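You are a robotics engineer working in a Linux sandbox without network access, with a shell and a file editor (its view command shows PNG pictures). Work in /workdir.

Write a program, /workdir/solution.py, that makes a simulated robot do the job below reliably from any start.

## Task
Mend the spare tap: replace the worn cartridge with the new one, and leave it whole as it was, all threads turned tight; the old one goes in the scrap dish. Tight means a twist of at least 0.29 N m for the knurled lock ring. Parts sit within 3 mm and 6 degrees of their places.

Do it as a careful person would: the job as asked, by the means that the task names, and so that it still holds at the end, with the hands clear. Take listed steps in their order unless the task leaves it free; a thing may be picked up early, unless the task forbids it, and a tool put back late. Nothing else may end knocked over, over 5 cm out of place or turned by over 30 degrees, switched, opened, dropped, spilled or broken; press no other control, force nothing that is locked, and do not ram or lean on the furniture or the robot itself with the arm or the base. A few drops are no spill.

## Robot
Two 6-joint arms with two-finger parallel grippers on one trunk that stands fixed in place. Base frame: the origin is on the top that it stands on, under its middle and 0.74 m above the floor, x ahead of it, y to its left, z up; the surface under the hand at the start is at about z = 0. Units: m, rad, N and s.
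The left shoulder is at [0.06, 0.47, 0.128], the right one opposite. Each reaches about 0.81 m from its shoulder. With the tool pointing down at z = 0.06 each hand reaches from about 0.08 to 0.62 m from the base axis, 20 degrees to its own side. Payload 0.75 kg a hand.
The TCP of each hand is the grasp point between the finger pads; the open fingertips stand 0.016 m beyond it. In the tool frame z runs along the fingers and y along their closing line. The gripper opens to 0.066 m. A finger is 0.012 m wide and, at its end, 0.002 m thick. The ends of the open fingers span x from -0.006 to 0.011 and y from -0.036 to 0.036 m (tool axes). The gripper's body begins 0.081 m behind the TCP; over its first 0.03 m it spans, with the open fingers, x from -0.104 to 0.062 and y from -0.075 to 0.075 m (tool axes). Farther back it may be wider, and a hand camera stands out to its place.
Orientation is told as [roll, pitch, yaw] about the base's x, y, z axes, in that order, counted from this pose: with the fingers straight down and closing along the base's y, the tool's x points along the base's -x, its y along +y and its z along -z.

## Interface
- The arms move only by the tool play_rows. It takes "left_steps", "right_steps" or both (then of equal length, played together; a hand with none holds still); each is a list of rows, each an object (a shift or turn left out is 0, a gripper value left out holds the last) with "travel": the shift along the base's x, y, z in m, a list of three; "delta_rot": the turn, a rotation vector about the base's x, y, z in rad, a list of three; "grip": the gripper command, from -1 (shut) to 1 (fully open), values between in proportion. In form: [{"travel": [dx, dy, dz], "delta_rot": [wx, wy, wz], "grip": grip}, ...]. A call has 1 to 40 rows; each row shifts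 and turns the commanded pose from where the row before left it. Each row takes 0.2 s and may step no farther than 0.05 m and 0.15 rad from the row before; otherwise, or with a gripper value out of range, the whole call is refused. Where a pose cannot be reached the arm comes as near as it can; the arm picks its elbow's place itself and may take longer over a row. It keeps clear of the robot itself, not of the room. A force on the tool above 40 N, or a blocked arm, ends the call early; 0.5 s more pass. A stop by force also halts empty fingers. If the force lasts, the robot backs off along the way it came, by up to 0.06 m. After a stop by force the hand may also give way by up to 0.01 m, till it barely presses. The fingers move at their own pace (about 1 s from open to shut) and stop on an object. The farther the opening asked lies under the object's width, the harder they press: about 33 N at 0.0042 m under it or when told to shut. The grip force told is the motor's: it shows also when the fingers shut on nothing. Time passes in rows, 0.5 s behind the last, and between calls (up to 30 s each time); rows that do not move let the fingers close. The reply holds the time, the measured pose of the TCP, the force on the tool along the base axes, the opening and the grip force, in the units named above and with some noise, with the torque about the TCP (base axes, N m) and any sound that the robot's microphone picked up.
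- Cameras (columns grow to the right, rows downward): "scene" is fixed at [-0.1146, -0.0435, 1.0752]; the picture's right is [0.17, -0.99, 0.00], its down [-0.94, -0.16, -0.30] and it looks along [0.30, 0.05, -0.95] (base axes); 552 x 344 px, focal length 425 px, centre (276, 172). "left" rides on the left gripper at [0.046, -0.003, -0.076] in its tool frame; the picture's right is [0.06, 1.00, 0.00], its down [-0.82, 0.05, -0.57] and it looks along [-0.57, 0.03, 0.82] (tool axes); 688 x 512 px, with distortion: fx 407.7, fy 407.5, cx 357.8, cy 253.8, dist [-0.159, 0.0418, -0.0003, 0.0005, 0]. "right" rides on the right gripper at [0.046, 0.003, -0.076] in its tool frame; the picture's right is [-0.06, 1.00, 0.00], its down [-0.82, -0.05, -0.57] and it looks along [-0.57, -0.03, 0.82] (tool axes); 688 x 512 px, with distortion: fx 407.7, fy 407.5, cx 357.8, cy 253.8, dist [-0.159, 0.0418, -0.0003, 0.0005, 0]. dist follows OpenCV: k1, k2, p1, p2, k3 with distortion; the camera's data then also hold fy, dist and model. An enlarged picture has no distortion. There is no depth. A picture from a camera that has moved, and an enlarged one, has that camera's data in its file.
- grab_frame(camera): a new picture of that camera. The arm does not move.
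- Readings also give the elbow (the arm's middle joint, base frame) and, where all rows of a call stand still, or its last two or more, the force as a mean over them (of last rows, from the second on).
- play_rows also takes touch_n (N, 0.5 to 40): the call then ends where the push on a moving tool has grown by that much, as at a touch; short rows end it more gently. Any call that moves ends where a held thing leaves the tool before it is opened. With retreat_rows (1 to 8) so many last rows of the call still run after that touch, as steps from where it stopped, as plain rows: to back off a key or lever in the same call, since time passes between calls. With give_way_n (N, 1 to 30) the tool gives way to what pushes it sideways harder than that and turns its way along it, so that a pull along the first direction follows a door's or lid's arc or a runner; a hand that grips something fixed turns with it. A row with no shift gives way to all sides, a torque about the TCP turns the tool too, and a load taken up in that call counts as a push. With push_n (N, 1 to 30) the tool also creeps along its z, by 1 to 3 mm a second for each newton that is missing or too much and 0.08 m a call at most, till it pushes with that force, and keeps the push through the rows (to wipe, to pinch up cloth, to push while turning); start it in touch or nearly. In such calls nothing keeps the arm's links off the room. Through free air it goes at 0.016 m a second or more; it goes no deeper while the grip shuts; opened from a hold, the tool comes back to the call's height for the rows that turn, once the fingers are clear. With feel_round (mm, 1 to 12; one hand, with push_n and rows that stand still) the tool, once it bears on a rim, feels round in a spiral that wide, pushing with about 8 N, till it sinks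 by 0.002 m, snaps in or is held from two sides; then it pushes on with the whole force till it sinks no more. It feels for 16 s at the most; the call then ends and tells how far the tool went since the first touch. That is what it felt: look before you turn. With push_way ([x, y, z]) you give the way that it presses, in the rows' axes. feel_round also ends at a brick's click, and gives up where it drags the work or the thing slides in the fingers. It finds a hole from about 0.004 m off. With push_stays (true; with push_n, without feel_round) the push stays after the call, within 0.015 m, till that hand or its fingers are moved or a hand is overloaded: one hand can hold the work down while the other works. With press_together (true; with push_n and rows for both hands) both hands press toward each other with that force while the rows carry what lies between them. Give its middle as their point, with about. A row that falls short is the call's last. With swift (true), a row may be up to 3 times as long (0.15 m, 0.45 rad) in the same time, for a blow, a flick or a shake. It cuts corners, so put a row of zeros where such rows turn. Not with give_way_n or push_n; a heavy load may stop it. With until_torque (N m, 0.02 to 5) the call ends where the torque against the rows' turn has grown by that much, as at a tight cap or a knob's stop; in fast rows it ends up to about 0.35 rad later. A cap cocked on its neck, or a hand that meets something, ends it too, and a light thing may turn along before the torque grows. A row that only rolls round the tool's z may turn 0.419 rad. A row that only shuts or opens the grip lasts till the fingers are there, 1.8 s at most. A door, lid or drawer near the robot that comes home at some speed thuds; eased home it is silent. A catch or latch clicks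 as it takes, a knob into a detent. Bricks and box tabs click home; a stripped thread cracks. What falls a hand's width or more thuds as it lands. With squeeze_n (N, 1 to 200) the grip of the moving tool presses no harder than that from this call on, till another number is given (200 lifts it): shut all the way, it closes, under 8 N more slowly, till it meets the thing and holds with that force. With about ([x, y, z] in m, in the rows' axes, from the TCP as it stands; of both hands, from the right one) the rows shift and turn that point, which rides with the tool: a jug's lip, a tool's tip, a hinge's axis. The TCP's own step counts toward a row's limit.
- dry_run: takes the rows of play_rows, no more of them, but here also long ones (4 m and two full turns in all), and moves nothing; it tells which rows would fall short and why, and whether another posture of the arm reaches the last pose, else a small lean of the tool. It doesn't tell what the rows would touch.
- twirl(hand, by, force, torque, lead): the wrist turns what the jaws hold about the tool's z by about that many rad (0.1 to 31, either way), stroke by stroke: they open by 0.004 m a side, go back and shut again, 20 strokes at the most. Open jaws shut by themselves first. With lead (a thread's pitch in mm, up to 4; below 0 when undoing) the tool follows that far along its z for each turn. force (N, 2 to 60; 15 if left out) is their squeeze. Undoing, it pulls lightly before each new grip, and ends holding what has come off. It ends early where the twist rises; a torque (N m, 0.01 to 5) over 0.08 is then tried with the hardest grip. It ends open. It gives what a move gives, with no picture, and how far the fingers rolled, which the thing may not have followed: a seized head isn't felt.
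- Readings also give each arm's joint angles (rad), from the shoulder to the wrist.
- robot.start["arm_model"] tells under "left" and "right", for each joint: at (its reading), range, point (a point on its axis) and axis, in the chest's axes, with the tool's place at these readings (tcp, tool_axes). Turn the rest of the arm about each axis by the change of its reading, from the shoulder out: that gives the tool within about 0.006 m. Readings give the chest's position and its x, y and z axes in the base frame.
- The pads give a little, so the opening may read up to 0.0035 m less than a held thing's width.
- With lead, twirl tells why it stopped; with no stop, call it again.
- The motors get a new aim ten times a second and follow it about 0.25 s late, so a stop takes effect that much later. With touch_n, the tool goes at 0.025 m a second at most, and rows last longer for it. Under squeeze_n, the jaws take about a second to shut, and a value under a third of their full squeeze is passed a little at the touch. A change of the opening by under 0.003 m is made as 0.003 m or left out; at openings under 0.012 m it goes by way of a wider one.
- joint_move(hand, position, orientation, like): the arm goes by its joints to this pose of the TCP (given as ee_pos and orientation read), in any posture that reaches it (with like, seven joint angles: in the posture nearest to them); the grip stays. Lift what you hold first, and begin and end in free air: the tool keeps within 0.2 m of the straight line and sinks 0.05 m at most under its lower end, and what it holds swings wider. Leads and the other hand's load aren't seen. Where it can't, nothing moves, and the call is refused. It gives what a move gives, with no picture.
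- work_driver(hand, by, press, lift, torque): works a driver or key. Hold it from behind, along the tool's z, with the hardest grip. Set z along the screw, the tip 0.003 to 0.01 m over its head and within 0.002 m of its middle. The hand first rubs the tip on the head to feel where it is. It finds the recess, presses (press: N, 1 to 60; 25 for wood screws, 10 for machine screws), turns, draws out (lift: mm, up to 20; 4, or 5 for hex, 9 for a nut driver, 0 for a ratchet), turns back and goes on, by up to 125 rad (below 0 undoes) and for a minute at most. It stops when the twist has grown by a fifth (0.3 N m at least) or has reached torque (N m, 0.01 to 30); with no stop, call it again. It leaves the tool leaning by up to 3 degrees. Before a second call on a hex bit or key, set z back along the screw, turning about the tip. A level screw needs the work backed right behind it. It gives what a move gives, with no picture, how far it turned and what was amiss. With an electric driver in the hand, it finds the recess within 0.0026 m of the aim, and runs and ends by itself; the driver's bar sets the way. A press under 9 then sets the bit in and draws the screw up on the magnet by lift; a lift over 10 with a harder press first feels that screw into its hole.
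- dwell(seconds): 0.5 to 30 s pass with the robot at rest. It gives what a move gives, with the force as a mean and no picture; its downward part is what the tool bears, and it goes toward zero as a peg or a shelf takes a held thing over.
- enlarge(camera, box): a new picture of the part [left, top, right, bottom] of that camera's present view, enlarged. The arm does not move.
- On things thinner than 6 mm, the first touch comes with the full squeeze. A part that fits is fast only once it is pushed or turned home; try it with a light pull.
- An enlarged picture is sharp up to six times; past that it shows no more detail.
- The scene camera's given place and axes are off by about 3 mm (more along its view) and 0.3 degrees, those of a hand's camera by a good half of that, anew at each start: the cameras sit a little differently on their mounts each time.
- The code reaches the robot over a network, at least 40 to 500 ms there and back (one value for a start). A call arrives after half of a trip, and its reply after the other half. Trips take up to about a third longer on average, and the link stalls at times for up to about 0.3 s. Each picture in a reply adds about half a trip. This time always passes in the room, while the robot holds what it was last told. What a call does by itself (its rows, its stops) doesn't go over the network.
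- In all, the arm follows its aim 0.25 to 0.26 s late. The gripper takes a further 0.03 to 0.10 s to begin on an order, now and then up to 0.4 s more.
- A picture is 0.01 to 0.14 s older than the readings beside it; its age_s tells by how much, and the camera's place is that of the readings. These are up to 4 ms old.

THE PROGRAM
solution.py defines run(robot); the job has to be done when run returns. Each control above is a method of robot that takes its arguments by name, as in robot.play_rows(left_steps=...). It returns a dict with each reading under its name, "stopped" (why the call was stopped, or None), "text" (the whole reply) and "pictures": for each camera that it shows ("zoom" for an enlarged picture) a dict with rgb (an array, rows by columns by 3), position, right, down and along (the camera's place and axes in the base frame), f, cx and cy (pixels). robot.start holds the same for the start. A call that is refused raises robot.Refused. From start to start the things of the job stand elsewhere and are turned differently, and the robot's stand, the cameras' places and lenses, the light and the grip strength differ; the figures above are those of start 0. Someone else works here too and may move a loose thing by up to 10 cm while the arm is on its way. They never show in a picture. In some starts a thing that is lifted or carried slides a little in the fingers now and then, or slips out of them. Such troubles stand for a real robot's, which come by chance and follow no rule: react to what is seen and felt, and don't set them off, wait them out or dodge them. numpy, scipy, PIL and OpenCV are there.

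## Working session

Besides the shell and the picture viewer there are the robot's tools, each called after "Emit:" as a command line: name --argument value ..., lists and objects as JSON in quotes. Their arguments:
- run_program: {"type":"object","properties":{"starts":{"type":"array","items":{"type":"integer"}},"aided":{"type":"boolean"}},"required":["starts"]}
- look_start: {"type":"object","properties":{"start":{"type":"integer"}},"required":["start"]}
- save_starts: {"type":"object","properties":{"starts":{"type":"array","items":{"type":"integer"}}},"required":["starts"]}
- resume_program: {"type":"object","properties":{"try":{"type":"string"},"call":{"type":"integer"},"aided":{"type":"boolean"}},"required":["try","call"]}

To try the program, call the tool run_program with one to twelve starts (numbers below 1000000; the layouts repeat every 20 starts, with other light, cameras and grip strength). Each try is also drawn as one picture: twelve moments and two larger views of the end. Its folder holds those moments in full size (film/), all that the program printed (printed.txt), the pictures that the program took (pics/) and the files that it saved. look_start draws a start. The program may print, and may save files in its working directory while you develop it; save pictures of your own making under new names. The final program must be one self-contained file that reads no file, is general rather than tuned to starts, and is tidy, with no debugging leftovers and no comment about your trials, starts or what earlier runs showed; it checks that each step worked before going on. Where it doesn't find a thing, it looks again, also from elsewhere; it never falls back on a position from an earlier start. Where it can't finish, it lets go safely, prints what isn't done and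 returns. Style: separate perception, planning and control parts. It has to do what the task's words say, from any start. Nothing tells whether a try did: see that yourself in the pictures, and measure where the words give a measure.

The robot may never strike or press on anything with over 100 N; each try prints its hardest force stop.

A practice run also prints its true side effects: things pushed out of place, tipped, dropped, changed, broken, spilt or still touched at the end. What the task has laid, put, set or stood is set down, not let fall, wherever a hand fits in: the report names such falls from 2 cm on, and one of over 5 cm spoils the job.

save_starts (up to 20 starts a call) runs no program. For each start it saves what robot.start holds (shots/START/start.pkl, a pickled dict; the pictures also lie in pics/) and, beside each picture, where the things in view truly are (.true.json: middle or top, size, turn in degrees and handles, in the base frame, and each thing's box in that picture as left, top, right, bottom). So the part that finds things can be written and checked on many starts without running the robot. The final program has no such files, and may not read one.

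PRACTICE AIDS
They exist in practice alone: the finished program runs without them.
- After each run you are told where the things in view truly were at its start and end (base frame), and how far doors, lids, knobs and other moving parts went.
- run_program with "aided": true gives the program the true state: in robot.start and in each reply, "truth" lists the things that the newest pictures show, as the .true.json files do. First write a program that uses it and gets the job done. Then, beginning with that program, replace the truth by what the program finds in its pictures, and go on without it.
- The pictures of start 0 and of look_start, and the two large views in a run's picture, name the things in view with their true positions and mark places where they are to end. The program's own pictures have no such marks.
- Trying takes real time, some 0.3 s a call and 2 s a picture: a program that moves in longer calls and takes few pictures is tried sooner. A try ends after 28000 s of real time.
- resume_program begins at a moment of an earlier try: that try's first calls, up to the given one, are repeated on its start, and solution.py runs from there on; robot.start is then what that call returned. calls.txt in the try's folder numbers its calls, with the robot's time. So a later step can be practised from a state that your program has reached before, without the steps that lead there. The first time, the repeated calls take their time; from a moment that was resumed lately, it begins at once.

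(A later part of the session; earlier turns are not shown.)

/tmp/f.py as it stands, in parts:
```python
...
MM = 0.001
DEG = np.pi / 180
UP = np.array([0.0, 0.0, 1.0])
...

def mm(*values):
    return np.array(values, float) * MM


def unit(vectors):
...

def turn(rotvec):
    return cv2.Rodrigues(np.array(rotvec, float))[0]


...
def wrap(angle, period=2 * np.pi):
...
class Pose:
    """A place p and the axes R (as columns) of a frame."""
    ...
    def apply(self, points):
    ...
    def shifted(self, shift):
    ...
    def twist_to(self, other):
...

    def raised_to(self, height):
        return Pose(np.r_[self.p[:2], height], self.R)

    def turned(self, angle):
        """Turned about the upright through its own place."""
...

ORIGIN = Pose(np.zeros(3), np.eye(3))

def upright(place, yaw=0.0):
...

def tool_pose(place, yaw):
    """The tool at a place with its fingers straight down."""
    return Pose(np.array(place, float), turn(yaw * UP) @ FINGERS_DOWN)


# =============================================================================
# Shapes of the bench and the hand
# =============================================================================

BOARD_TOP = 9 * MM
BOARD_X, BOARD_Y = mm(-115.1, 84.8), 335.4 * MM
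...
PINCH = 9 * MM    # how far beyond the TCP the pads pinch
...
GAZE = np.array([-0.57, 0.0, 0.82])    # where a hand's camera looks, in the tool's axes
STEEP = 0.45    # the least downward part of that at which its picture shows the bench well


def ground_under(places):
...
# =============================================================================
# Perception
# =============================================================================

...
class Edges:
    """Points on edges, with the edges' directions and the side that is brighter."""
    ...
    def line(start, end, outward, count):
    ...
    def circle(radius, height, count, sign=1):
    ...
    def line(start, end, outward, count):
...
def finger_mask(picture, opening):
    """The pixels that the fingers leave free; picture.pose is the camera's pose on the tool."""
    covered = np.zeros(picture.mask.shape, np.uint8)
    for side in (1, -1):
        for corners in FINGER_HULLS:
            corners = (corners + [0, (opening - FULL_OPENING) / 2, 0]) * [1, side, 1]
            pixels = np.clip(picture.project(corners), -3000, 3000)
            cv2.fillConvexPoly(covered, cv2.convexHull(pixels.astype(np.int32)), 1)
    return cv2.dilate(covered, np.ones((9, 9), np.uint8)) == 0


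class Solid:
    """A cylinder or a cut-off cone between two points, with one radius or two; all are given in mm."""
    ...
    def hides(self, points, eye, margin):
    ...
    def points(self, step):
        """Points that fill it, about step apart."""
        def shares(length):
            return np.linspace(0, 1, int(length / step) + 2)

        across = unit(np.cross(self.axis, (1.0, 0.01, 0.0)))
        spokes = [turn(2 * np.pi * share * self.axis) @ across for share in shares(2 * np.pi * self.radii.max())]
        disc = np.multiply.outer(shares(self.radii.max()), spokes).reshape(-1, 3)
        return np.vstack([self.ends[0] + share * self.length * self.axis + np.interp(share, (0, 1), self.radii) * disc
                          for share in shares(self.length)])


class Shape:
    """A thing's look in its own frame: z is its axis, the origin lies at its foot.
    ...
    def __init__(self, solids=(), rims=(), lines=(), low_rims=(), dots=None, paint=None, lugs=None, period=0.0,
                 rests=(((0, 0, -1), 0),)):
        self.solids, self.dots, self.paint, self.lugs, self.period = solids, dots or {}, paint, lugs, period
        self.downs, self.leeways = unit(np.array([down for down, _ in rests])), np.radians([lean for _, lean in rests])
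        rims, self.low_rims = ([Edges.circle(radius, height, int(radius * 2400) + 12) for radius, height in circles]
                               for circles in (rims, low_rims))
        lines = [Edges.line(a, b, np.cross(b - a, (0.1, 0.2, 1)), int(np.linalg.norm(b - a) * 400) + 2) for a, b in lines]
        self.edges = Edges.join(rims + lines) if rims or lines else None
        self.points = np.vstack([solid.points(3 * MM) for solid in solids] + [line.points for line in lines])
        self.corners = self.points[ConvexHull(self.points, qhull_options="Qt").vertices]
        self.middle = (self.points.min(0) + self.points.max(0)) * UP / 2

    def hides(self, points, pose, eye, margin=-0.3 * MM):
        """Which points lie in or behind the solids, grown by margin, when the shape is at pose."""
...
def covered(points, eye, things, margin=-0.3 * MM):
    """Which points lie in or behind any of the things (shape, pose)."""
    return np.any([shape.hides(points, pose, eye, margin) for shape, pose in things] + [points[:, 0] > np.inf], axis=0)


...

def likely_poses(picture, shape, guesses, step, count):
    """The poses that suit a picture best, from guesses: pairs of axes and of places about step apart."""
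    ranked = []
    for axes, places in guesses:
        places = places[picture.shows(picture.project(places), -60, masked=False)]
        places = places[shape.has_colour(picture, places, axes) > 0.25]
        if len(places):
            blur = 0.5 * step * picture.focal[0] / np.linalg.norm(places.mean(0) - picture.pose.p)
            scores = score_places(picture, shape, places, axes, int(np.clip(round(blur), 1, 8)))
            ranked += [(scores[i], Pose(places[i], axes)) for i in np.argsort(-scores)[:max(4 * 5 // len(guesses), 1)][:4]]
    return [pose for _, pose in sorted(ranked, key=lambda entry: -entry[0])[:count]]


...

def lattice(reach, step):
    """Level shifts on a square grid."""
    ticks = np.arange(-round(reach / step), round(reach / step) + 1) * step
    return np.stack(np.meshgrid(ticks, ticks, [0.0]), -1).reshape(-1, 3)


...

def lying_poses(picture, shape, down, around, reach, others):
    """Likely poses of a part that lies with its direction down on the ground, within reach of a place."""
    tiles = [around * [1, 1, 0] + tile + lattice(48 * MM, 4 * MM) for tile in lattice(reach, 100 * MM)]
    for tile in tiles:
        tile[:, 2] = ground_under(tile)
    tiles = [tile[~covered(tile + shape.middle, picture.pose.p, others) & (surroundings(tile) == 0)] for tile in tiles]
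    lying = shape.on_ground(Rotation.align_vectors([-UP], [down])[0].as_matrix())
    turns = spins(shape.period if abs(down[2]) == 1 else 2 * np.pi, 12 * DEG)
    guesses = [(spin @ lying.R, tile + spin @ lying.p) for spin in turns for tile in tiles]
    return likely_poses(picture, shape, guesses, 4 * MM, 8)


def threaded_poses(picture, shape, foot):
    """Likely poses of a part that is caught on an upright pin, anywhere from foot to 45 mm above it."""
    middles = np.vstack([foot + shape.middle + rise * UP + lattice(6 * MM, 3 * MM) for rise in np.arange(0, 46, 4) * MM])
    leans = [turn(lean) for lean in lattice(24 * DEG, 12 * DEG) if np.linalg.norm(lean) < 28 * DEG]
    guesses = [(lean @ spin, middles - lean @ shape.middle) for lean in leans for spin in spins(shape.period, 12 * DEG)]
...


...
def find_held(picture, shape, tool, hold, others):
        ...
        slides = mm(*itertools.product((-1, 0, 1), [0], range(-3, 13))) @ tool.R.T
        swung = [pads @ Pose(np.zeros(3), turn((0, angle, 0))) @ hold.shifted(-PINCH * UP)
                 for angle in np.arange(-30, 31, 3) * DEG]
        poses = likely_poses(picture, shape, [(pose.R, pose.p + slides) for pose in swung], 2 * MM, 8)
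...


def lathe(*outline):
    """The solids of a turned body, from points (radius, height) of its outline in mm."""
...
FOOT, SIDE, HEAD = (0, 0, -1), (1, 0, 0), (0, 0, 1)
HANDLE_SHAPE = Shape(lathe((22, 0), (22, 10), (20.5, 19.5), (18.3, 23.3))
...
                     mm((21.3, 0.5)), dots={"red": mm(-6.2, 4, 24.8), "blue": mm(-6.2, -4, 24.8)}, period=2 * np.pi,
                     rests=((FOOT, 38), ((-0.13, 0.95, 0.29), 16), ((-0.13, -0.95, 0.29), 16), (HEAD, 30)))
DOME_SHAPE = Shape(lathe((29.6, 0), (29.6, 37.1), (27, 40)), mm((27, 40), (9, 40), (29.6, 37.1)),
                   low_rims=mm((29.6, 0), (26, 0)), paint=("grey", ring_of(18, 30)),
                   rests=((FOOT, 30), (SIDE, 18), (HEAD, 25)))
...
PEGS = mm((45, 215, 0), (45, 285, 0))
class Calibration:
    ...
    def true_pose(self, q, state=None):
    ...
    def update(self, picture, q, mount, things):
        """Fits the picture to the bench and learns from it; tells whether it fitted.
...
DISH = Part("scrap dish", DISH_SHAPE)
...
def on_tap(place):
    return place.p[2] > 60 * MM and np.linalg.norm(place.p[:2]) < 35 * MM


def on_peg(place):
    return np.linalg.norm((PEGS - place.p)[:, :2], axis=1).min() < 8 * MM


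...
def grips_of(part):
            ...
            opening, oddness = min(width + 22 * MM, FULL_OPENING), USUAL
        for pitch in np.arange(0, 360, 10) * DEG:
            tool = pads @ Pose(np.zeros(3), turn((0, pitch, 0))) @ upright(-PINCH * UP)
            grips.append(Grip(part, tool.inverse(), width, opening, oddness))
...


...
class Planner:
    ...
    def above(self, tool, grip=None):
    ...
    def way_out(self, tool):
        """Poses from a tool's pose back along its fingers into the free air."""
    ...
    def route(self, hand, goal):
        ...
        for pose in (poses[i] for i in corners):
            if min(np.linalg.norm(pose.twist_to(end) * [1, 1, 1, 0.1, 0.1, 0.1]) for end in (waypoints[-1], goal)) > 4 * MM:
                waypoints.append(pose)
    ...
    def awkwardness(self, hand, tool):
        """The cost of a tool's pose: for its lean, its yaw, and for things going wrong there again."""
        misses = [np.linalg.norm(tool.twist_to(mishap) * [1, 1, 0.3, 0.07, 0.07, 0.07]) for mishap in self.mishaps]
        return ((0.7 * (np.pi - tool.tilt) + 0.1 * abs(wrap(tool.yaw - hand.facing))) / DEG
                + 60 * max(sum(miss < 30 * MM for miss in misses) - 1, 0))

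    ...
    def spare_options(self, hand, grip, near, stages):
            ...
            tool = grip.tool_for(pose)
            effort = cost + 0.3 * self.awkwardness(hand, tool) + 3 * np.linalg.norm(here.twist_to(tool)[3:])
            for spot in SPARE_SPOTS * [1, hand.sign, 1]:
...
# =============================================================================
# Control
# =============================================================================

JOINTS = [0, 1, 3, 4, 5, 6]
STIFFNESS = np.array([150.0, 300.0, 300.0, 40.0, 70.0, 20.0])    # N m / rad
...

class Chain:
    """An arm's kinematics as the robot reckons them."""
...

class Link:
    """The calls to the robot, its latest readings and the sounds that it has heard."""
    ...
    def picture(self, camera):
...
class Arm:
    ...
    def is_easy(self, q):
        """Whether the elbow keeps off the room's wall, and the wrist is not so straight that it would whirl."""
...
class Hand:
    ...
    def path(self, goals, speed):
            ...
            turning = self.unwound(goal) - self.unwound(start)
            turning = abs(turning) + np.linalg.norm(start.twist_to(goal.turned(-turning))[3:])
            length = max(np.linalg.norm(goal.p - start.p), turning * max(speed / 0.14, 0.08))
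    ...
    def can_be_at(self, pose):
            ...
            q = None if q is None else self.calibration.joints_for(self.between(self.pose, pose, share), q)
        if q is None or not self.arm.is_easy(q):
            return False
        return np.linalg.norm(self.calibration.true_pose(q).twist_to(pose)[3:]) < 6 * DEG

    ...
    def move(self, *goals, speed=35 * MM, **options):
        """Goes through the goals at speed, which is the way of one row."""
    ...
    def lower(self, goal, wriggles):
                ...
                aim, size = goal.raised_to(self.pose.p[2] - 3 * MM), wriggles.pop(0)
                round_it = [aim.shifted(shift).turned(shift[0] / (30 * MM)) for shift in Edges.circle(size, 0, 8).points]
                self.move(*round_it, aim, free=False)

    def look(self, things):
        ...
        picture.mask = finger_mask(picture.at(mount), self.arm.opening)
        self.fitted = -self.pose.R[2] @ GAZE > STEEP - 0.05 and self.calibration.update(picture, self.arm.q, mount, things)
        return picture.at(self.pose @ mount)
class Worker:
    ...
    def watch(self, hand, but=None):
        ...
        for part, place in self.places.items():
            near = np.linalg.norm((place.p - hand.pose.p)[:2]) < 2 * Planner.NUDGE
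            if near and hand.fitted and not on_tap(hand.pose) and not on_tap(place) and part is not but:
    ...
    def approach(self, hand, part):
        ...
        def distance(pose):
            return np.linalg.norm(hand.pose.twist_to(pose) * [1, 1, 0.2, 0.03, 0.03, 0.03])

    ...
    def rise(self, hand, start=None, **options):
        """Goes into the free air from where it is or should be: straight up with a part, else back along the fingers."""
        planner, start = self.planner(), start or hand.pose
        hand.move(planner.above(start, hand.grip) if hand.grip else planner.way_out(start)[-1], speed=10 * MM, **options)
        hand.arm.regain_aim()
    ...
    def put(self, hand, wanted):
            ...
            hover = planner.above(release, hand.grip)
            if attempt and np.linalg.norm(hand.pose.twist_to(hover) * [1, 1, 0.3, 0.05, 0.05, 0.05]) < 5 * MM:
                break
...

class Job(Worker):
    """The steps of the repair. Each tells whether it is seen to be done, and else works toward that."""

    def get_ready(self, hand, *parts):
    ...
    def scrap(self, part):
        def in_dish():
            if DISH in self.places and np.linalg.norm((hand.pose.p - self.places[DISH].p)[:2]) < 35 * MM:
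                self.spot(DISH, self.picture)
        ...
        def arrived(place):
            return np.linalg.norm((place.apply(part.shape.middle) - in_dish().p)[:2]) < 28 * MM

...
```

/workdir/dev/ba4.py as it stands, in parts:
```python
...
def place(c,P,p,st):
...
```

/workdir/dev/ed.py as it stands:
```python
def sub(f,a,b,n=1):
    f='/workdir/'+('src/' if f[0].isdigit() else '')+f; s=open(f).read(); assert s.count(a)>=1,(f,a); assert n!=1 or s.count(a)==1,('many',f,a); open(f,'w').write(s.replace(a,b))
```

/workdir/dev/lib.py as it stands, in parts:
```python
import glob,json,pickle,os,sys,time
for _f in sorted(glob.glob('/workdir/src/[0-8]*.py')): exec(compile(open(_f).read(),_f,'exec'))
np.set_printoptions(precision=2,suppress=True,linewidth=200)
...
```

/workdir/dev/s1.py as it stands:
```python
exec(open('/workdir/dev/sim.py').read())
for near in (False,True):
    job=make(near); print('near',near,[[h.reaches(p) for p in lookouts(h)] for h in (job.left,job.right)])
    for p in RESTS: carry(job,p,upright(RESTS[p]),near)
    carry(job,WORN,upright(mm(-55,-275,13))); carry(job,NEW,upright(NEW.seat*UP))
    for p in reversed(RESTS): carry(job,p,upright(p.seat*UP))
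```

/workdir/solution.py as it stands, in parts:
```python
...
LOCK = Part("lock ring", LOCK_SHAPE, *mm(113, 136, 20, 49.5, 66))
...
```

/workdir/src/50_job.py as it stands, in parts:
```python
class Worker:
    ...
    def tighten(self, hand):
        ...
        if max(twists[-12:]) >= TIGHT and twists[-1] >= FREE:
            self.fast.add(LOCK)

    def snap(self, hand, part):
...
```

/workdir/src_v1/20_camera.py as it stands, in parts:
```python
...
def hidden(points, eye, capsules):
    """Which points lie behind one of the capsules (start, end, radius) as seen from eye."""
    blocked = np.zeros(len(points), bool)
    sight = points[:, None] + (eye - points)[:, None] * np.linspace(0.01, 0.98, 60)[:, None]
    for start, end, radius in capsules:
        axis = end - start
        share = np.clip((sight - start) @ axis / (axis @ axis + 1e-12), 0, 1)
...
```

```bash
cd /workdir; cat > /tmp/e.py <<'E'
exec(open('/workdir/dev/ed.py').read())
# ---- head
sub('00_head.py','''def mm(*values):''','''# =============================================================================
# Geometry
# =============================================================================

def mm(*values):''')
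sub('00_head.py','''def turn(rotvec):''','''def level_distance(a, b):
    return np.linalg.norm((a - b)[..., :2], axis=-1)


def turn(rotvec):''')
sub('00_head.py','''    def raised_to(self, height):''','''    def distance_to(self, other, lever, upward=1.0):
        """How far another pose is, where a turn counts as its way on a lever, and height only in part."""
        return np.linalg.norm(self.twist_to(other) * [1, 1, upward, lever, lever, lever])

    def angle_to(self, other):
        return np.linalg.norm(self.twist_to(other)[3:])

    def raised_to(self, height):''')
s=open('/workdir/src/22_shape.py').read(); a=s.index('def lattice('); b=s.index('def lying_poses(')
moved=s[a:b]; open('/workdir/src/22_shape.py','w').write(s[:a]+s[b:])
open('/workdir/src/00_head.py','a').write(moved)
# ---- arm model moves ahead of the perception
s=open('/workdir/src/40_arm.py').read(); a=s.index('JOINTS = '); b=s.index('class Link:')
moved=s[a:b]; open('/workdir/src/40_arm.py','w').write(s[:a]+s[b:])
open('/workdir/src/10_model.py','a').write(moved.replace('Pose(np.zeros(3), np.eye(3))','ORIGIN'))
sub('10_model.py','# Shapes of the bench and the hand','# Models of the bench and the robot')
sub('10_model.py','''STEEP = 0.45    # the least downward part of that at which its picture shows the bench well
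''','''STEEP = 0.45    # the least downward part of that at which its picture shows the bench well

'''+moved[:moved.index('\n\nclass')])
s=open('/workdir/src/10_model.py').read(); a=s.rindex('JOINTS = '); b=s.index('class Chain'); open('/workdir/src/10_model.py','w').write(s[:a]+s[b:])
sub('20_camera.py','# Perception\n','# Perception: pictures and edges\n')
def header(f,t):
    s=open('/workdir/src/'+f).read(); bar='# '+'='*77+'\n'; open('/workdir/src/'+f,'w').write(bar+'# '+t+'\n'+bar+'\n'+s)
header('21_bench.py',"Perception: the bench and the fingers")
header('22_shape.py',"Perception: the parts")
header('30_calib.py',"Perception: where the hands truly are")
sub('40_arm.py','# Control\n','# Control: arms and hands\n')
header('50_job.py',"Control: handling the parts")
sub('50_job.py','class Job(Worker):','# '+'='*77+'\n# The job\n# '+'='*77+'\n\nclass Job(Worker):')
# ---- perception
sub('21_bench.py','''    covered = np.zeros(picture.mask.shape, np.uint8)''','''    fingers = np.zeros(picture.mask.shape, np.uint8)''')
sub('21_bench.py','cv2.fillConvexPoly(covered,','cv2.fillConvexPoly(fingers,')
sub('21_bench.py','cv2.dilate(covered,','cv2.dilate(fingers,')
sub('22_shape.py','''        across = unit(np.cross(self.axis, (1.0, 0.01, 0.0)))
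        spokes = [turn(2 * np.pi * share * self.axis) @ across for''','''        spoke = unit(np.cross(self.axis, (1.0, 0.01, 0.0)))
        spokes = [turn(2 * np.pi * share * self.axis) @ spoke for''')
sub('22_shape.py','''        lines = [Edges.line(a, b, np.cross(b - a, (0.1, 0.2, 1)), int(np.linalg.norm(b - a) * 400) + 2) for a, b in lines]''','''        lines = [Edges.line(a, b, np.cross(b - a, (0.1, 0.2, 1)), int(np.linalg.norm(b - a) * 400) + 2)
                 for a, b in lines]''')
sub('22_shape.py','''    return np.any([shape.hides(points, pose, eye, margin) for shape, pose in things] + [points[:, 0] > np.inf], axis=0)''','''    blocked = np.zeros(len(points), bool)
    for shape, pose in things:
        blocked |= shape.hides(points, pose, eye, margin)
    return blocked''')
sub('22_shape.py','''def likely_poses(picture, shape, guesses, step, count):
    """The poses that suit a picture best, from guesses: pairs of axes and of places about step apart."""
    ranked = []''','''def likely_poses(picture, shape, guesses, step):
    """The few poses that suit a picture best, from guesses: pairs of axes and of places about step apart."""
    ranked, each = [], np.clip(20 // len(guesses), 1, 4)''')
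sub('22_shape.py','np.argsort(-scores)[:max(4 * 5 // len(guesses), 1)][:4]]','np.argsort(-scores)[:each]]')
sub('22_shape.py','-entry[0])[:count]]','-entry[0])[:8]]')
sub('22_shape.py',' * MM, 8)',' * MM)',0)
sub('22_shape.py','''    middles = np.vstack([foot + shape.middle + rise * UP + lattice(6 * MM, 3 * MM) for rise in np.arange(0, 46, 4) * MM])''','''    level = foot + shape.middle + lattice(6 * MM, 3 * MM)
    middles = np.vstack([level + mm(0, 0, rise) for rise in range(0, 46, 4)])''')
sub('22_shape.py','''        swung = [pads @ Pose(np.zeros(3), turn((0, angle, 0))) @ hold.shifted(-PINCH * UP)
                 for angle in np.arange(-30, 31, 3) * DEG]''','''        swung = [pads @ swing(angle * DEG) @ hold.shifted(-PINCH * UP) for angle in range(-30, 31, 3)]''')
sub('00_head.py','''def tool_pose(place, yaw):''','''def swing(angle):
    """A turn about y, the line along which the fingers close."""
    return ORIGIN.moved(np.array([0, 0, 0, 0, angle, 0]))


def tool_pose(place, yaw):''')
sub('23_parts.py','''HANDLE_SHAPE = Shape(lathe((22, 0), (22, 10), (20.5, 19.5), (18.3, 23.3))
                     + [Solid((-21, y, 17.5), (-88.5, y, 28.3), 4.2, 3.3) for y in (-6.3, 0, 6.3)], mm((18.85, 23.2)),
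                     [mm((-22, y, 21.6), (-86, y, 31.6)) for y in (-7.5, 7.5)] + [mm((-88.2, -8, 31.6), (-88.2, 8, 31.6))],
                     mm((21.3, 0.5)), dots={"red": mm(-6.2, 4, 24.8), "blue": mm(-6.2, -4, 24.8)}, period=2 * np.pi,
''','''HANDLE_SHAPE = Shape(lathe((22, 0), (22, 10), (20.5, 19.5), (18.3, 23.3))
                     + [Solid((-21, y, 17.5), (-88.5, y, 28.3), 4.2, 3.3) for y in (-6.3, 0, 6.3)],
                     rims=mm((18.85, 23.2)), low_rims=mm((21.3, 0.5)),
                     lines=mm(((-22, -7.5, 21.6), (-86, -7.5, 31.6)), ((-22, 7.5, 21.6), (-86, 7.5, 31.6)),
                              ((-88.2, -8, 31.6), (-88.2, 8, 31.6))),
                     dots={"red": mm(-6.2, 4, 24.8), "blue": mm(-6.2, -4, 24.8)}, period=2 * np.pi,
''')
# ---- planning
sub('35_plan.py','np.linalg.norm(place.p[:2]) < 35 * MM','level_distance(place.p, 0) < 35 * MM')
sub('35_plan.py','np.linalg.norm((PEGS - place.p)[:, :2], axis=1).min() < 8 * MM','level_distance(PEGS, place.p).min() < 8 * MM')
sub('35_plan.py','''        for pitch in np.arange(0, 360, 10) * DEG:
            tool = pads @ Pose(np.zeros(3), turn((0, pitch, 0))) @ upright(-PINCH * UP)''','''        for pitch in range(0, 360, 10):
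            tool = pads @ swing(pitch * DEG) @ upright(-PINCH * UP)''')
sub('35_plan.py','''            if min(np.linalg.norm(pose.twist_to(end) * [1, 1, 1, 0.1, 0.1, 0.1]) for end in (waypoints[-1], goal)) > 4 * MM:''','''            if min(pose.distance_to(end, 100 * MM) for end in (waypoints[-1], goal)) > 4 * MM:''')
sub('35_plan.py','''        misses = [np.linalg.norm(tool.twist_to(mishap) * [1, 1, 0.3, 0.07, 0.07, 0.07]) for mishap in self.mishaps]
        return ((0.7 * (np.pi - tool.tilt) + 0.1 * abs(wrap(tool.yaw - hand.facing))) / DEG
                + 60 * max(sum(miss < 30 * MM for miss in misses) - 1, 0))''','''        mishaps = sum(tool.distance_to(mishap, 70 * MM, 0.3) < 30 * MM for mishap in self.mishaps)
        lean, yaw = np.degrees([np.pi - tool.tilt, wrap(tool.yaw - hand.facing)])
        return 0.7 * lean + 0.1 * abs(yaw) + 60 * max(mishaps - 1, 0)''')
sub('35_plan.py','3 * np.linalg.norm(here.twist_to(tool)[3:])','3 * here.angle_to(tool)')
# ---- control
sub('41_hand.py','np.linalg.norm(start.twist_to(goal.turned(-turning))[3:])','start.angle_to(goal.turned(-turning))')
sub('41_hand.py','''        if q is None or not self.arm.is_easy(q):
            return False
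        return np.linalg.norm(self.calibration.true_pose(q).twist_to(pose)[3:]) < 6 * DEG''','''        return q is not None and self.arm.is_easy(q) and self.calibration.true_pose(q).angle_to(pose) < 6 * DEG''')
sub('41_hand.py','''                round_it = [aim.shifted(shift).turned(shift[0] / (30 * MM)) for shift in Edges.circle(size, 0, 8).points]
                self.move(*round_it, aim, free=False)''','''                shifts = Edges.circle(size, 0, 8).points
                self.move(*(aim.shifted(shift).turned(shift[0] / (30 * MM)) for shift in shifts), aim, free=False)''')
sub('41_hand.py','''        self.fitted = -self.pose.R[2] @ GAZE > STEEP - 0.05 and self.calibration.update(picture, self.arm.q, mount, things)''','''        steep = -self.pose.R[2] @ GAZE > STEEP - 0.05
        self.fitted = steep and self.calibration.update(picture, self.arm.q, mount, things)''')
sub('50_job.py','np.linalg.norm((place.p - hand.pose.p)[:2]) < 2','level_distance(place.p, hand.pose.p) < 2')
sub('50_job.py','return np.linalg.norm(hand.pose.twist_to(pose) * [1, 1, 0.2, 0.03, 0.03, 0.03])','return hand.pose.distance_to(pose, 30 * MM, 0.2)')
sub('50_job.py','np.linalg.norm(hand.pose.twist_to(hover) * [1, 1, 0.3, 0.05, 0.05, 0.05]) < 5 * MM','hand.pose.distance_to(hover, 50 * MM, 0.3) < 5 * MM')
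sub('50_job.py','np.linalg.norm((hand.pose.p - self.places[DISH].p)[:2]) < 35','level_distance(hand.pose.p, self.places[DISH].p) < 35')
sub('50_job.py','np.linalg.norm((place.apply(part.shape.middle) - in_dish().p)[:2]) < 28','level_distance(place.apply(part.shape.middle), in_dish().p) < 28')
sub('50_job.py','''        """Goes into the free air from where it is or should be: straight up with a part, else back along the fingers."""
        planner, start = self.planner(), start or hand.pose
        hand.move(planner.above(start, hand.grip) if hand.grip else planner.way_out(start)[-1], speed=10 * MM, **options)''','''        """Goes into the free air from where it is or should be: up with a part, else back along the fingers."""
        planner, start = self.planner(), start or hand.pose
        goal = planner.above(start, hand.grip) if hand.grip else planner.way_out(start)[-1]
        hand.move(goal, speed=10 * MM, **options)''')
E
python3 /tmp/e.py; cat src/*.py > /tmp/f.py; python3 dev/lint.py /tmp/f.py; cat src/10_model.py | sed -n 22,60p; grep -n "likely_poses" src/*
```

```text
unused def run
blank mm
blank remembered
blank Solid
blank Calibration
blank across
blank Link
blank Worker
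blank Job
dups [] undefined []
2119 lines
FINGER_CUTS = mm((-75, -20, 20, 8, 28), (-50, -26, 28, 6, 28), (-5, -9, 12, 2, 10), (16, -3, 8, 0, 2))
# The gripper's rail, camera, motor, bracket and wrist: from and to which x, y and z.
HAND_BOXES = mm(((-21, 21), (-77, 77), (-100, -75)), ((20, 62), (-12, 12), (-95, -72)),
                ((-40, 14), (-30, 30), (-137, -100)), ((-112, -40), (-26, 26), (-138, -97)),
                ((-37, 37), (-37, 37), (-230, -137)))
GAZE = np.array([-0.57, 0.0, 0.82])    # where a hand's camera looks, in the tool's axes
STEEP = 0.45    # the least downward part of that at which its picture shows the bench well

JOINTS = [0, 1, 3, 4, 5, 6]
STIFFNESS = np.array([150.0, 300.0, 300.0, 40.0, 70.0, 20.0])    # N m / rad
SWING_LIMIT = 1.338    # past this angle of the first joint the arm meets the robot's body
ELBOW_ROOM = 85 * MM    # how far the left elbow may stand out past its shoulder, toward the room's wall


def ground_under(places):
    """The height of the stand's plate, the board or the table at each place."""
    x, y = places[..., 0], abs(places[..., 1])
    return np.select([(x > PLATE_X[0]) & (x < PLATE_X[1]) & (y < PLATE_Y),
                      (x > BOARD_X[0]) & (x < BOARD_X[1]) & (y < BOARD_Y)], [PLATE_TOP, BOARD_TOP], 0.0)


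def surroundings(places):
    """The height to stay above at each place, for the leaflet behind the board and the basket beside it."""
    x, y = places[..., 0], places[..., 1]
    leaflet = np.clip((x - 100 * MM) / np.tan(20 * DEG), 0, 265 * MM) * (abs(y) < 305 * MM)
    return np.maximum(leaflet, 100 * MM * (y < -385 * MM) * (x > 40 * MM))


class Chain:
    """An arm's kinematics as the robot reckons them."""

    def __init__(self, start, side):
        model = start["arm_model"][side]
        chest = Pose(np.array(start["chest position"]), np.array(start["chest axes"], float).T)
        self.at = np.array(model["at"])[JOINTS]
        self.limits = np.array(model["range"])[JOINTS]
        self.points = chest.apply(np.array(model["point"])[JOINTS])
        self.axes = unit(np.array(model["axis"])[JOINTS] @ chest.R.T)
        u, _, vt = np.linalg.svd(np.array(model["tool_axes"]).T)
src/22_shape.py:201:def likely_poses(picture, shape, guesses, step):
src/22_shape.py:234:    return likely_poses(picture, shape, guesses, 4 * MM)
src/22_shape.py:243:    return likely_poses(picture, shape, guesses, 3 * MM)
src/22_shape.py:255:    return best_fit([picture], shape, likely_poses(picture, shape, guesses, 1.5 * MM), STANDING, others)
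src/22_shape.py:282:        poses = likely_poses(picture, shape, [(pose.R, pose.p + slides) for pose in swung], 2 * MM)
```

```bash
cd /workdir; cat > /tmp/e.py <<'E'
exec(open('/workdir/dev/ed.py').read())
sub('50_job.py','''            self.fast.add(LOCK)
''','''            print(f"The lock ring is tight: the wrist read {max(twists[-12:]):.2f} N m.")
            self.fast.add(LOCK)
''')
E
python3 /tmp/e.py; cat src/*.py > solution.py; python3 -c "import solution"; export OMP_NUM_THREADS=1; timeout 300 python3 dev/s1.py 2>&1 | tail -20
```

```text
    put [  0   0 152] yaw -90 pitch -0 roll -0 hover 192 2 rows 15 dq 9 q5 63 elbow -44 tilt 0->0 fall 125 0.1s
  l pick cover dome w56 cost 0 at [-35 235  45] yaw -90 pitch -0 roll -0 hover 74 2 rows 15 dq 12 q5 58 elbow 10 0.2s
    put [  0   0 145] yaw -90 pitch -0 roll -0 hover 211 2 rows 15 dq 10 q5 66 elbow 4 tilt 0->0 fall 100 0.1s
  l pick handle w43 cost 0 at [-15 165  31] yaw -20 pitch -0 roll -0 hover 74 3 rows 18 dq 7 q5 59 elbow -49 0.2s
    put [  0   0 174] yaw -20 pitch -0 roll -0 hover 197 4 rows 19 dq 8 q5 65 elbow -52 tilt 0->0 fall 143 0.1s
near True [[True, True, True, True, True, True], [True, True, True, True, True, True]]
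  r pick worn cartridge w9 cost 0 at [  0   0 166] yaw 90 pitch -0 roll -0 hover 191 1 rows 14 dq 9 q5 82 elbow 71 0.2s
    put [ -55 -275   88] yaw 90 pitch -0 roll -0 hover 167 2 rows 15 dq 10 q5 80 elbow 106 tilt 0->0 fall 4 0.1s
  r pick new cartridge w9 cost 0 at [  45 -185   84] yaw 120 pitch -0 roll -0 hover 113 1 rows 9 dq 11 q5 66 elbow 56 0.2s
    put [  0   0 166] yaw 90 pitch -0 roll -0 hover 203 3 rows 15 dq 9 q5 80 elbow -32 tilt 0->0 fall 82 0.1s
  l pick thrust ring w36 cost 0 at [ 45 285  34] yaw -90 pitch -0 roll -0 hover 74 1 rows 1 dq 0 q5 58 elbow -4 0.1s
    put [  0   0 142] yaw -90 pitch -0 roll -0 hover 191 2 rows 16 dq 10 q5 61 elbow -16 tilt 0->0 fall 117 0.1s
  l pick lock ring w50 cost 0 at [-45 303  29] yaw -90 pitch -0 roll -0 hover 74 2 rows 16 dq 14 q5 59 elbow 54 0.2s
    put [  0   0 133] yaw -90 pitch -0 roll -0 hover 195 2 rows 17 dq 10 q5 62 elbow 33 tilt 0->0 fall 104 0.1s
  l pick heat limit ring w30 cost 0 at [ 45 215  36] yaw -90 pitch -0 roll -0 hover 74 3 rows 17 dq 13 q5 59 elbow -52 0.2s
    put [  0   0 152] yaw -90 pitch -0 roll -0 hover 192 2 rows 15 dq 10 q5 64 elbow -63 tilt 0->0 fall 125 0.1s
  l pick cover dome w56 cost 0 at [-35 235  45] yaw -90 pitch -0 roll -0 hover 74 2 rows 15 dq 14 q5 58 elbow -13 0.2s
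    put [  0   0 145] yaw -90 pitch -0 roll -0 hover 211 2 rows 15 dq 10 q5 66 elbow -21 tilt 0->0 fall 100 0.1s
  l pick handle w43 cost 0 at [-15 165  31] yaw -20 pitch -0 roll -0 hover 74 3 rows 19 dq 8 q5 60 elbow -76 0.2s
    put [  0   0 174] yaw -20 pitch -0 roll -0 hover 197 4 rows 19 dq 9 q5 66 elbow -81 tilt 0->0 fall 143 0.1s
```

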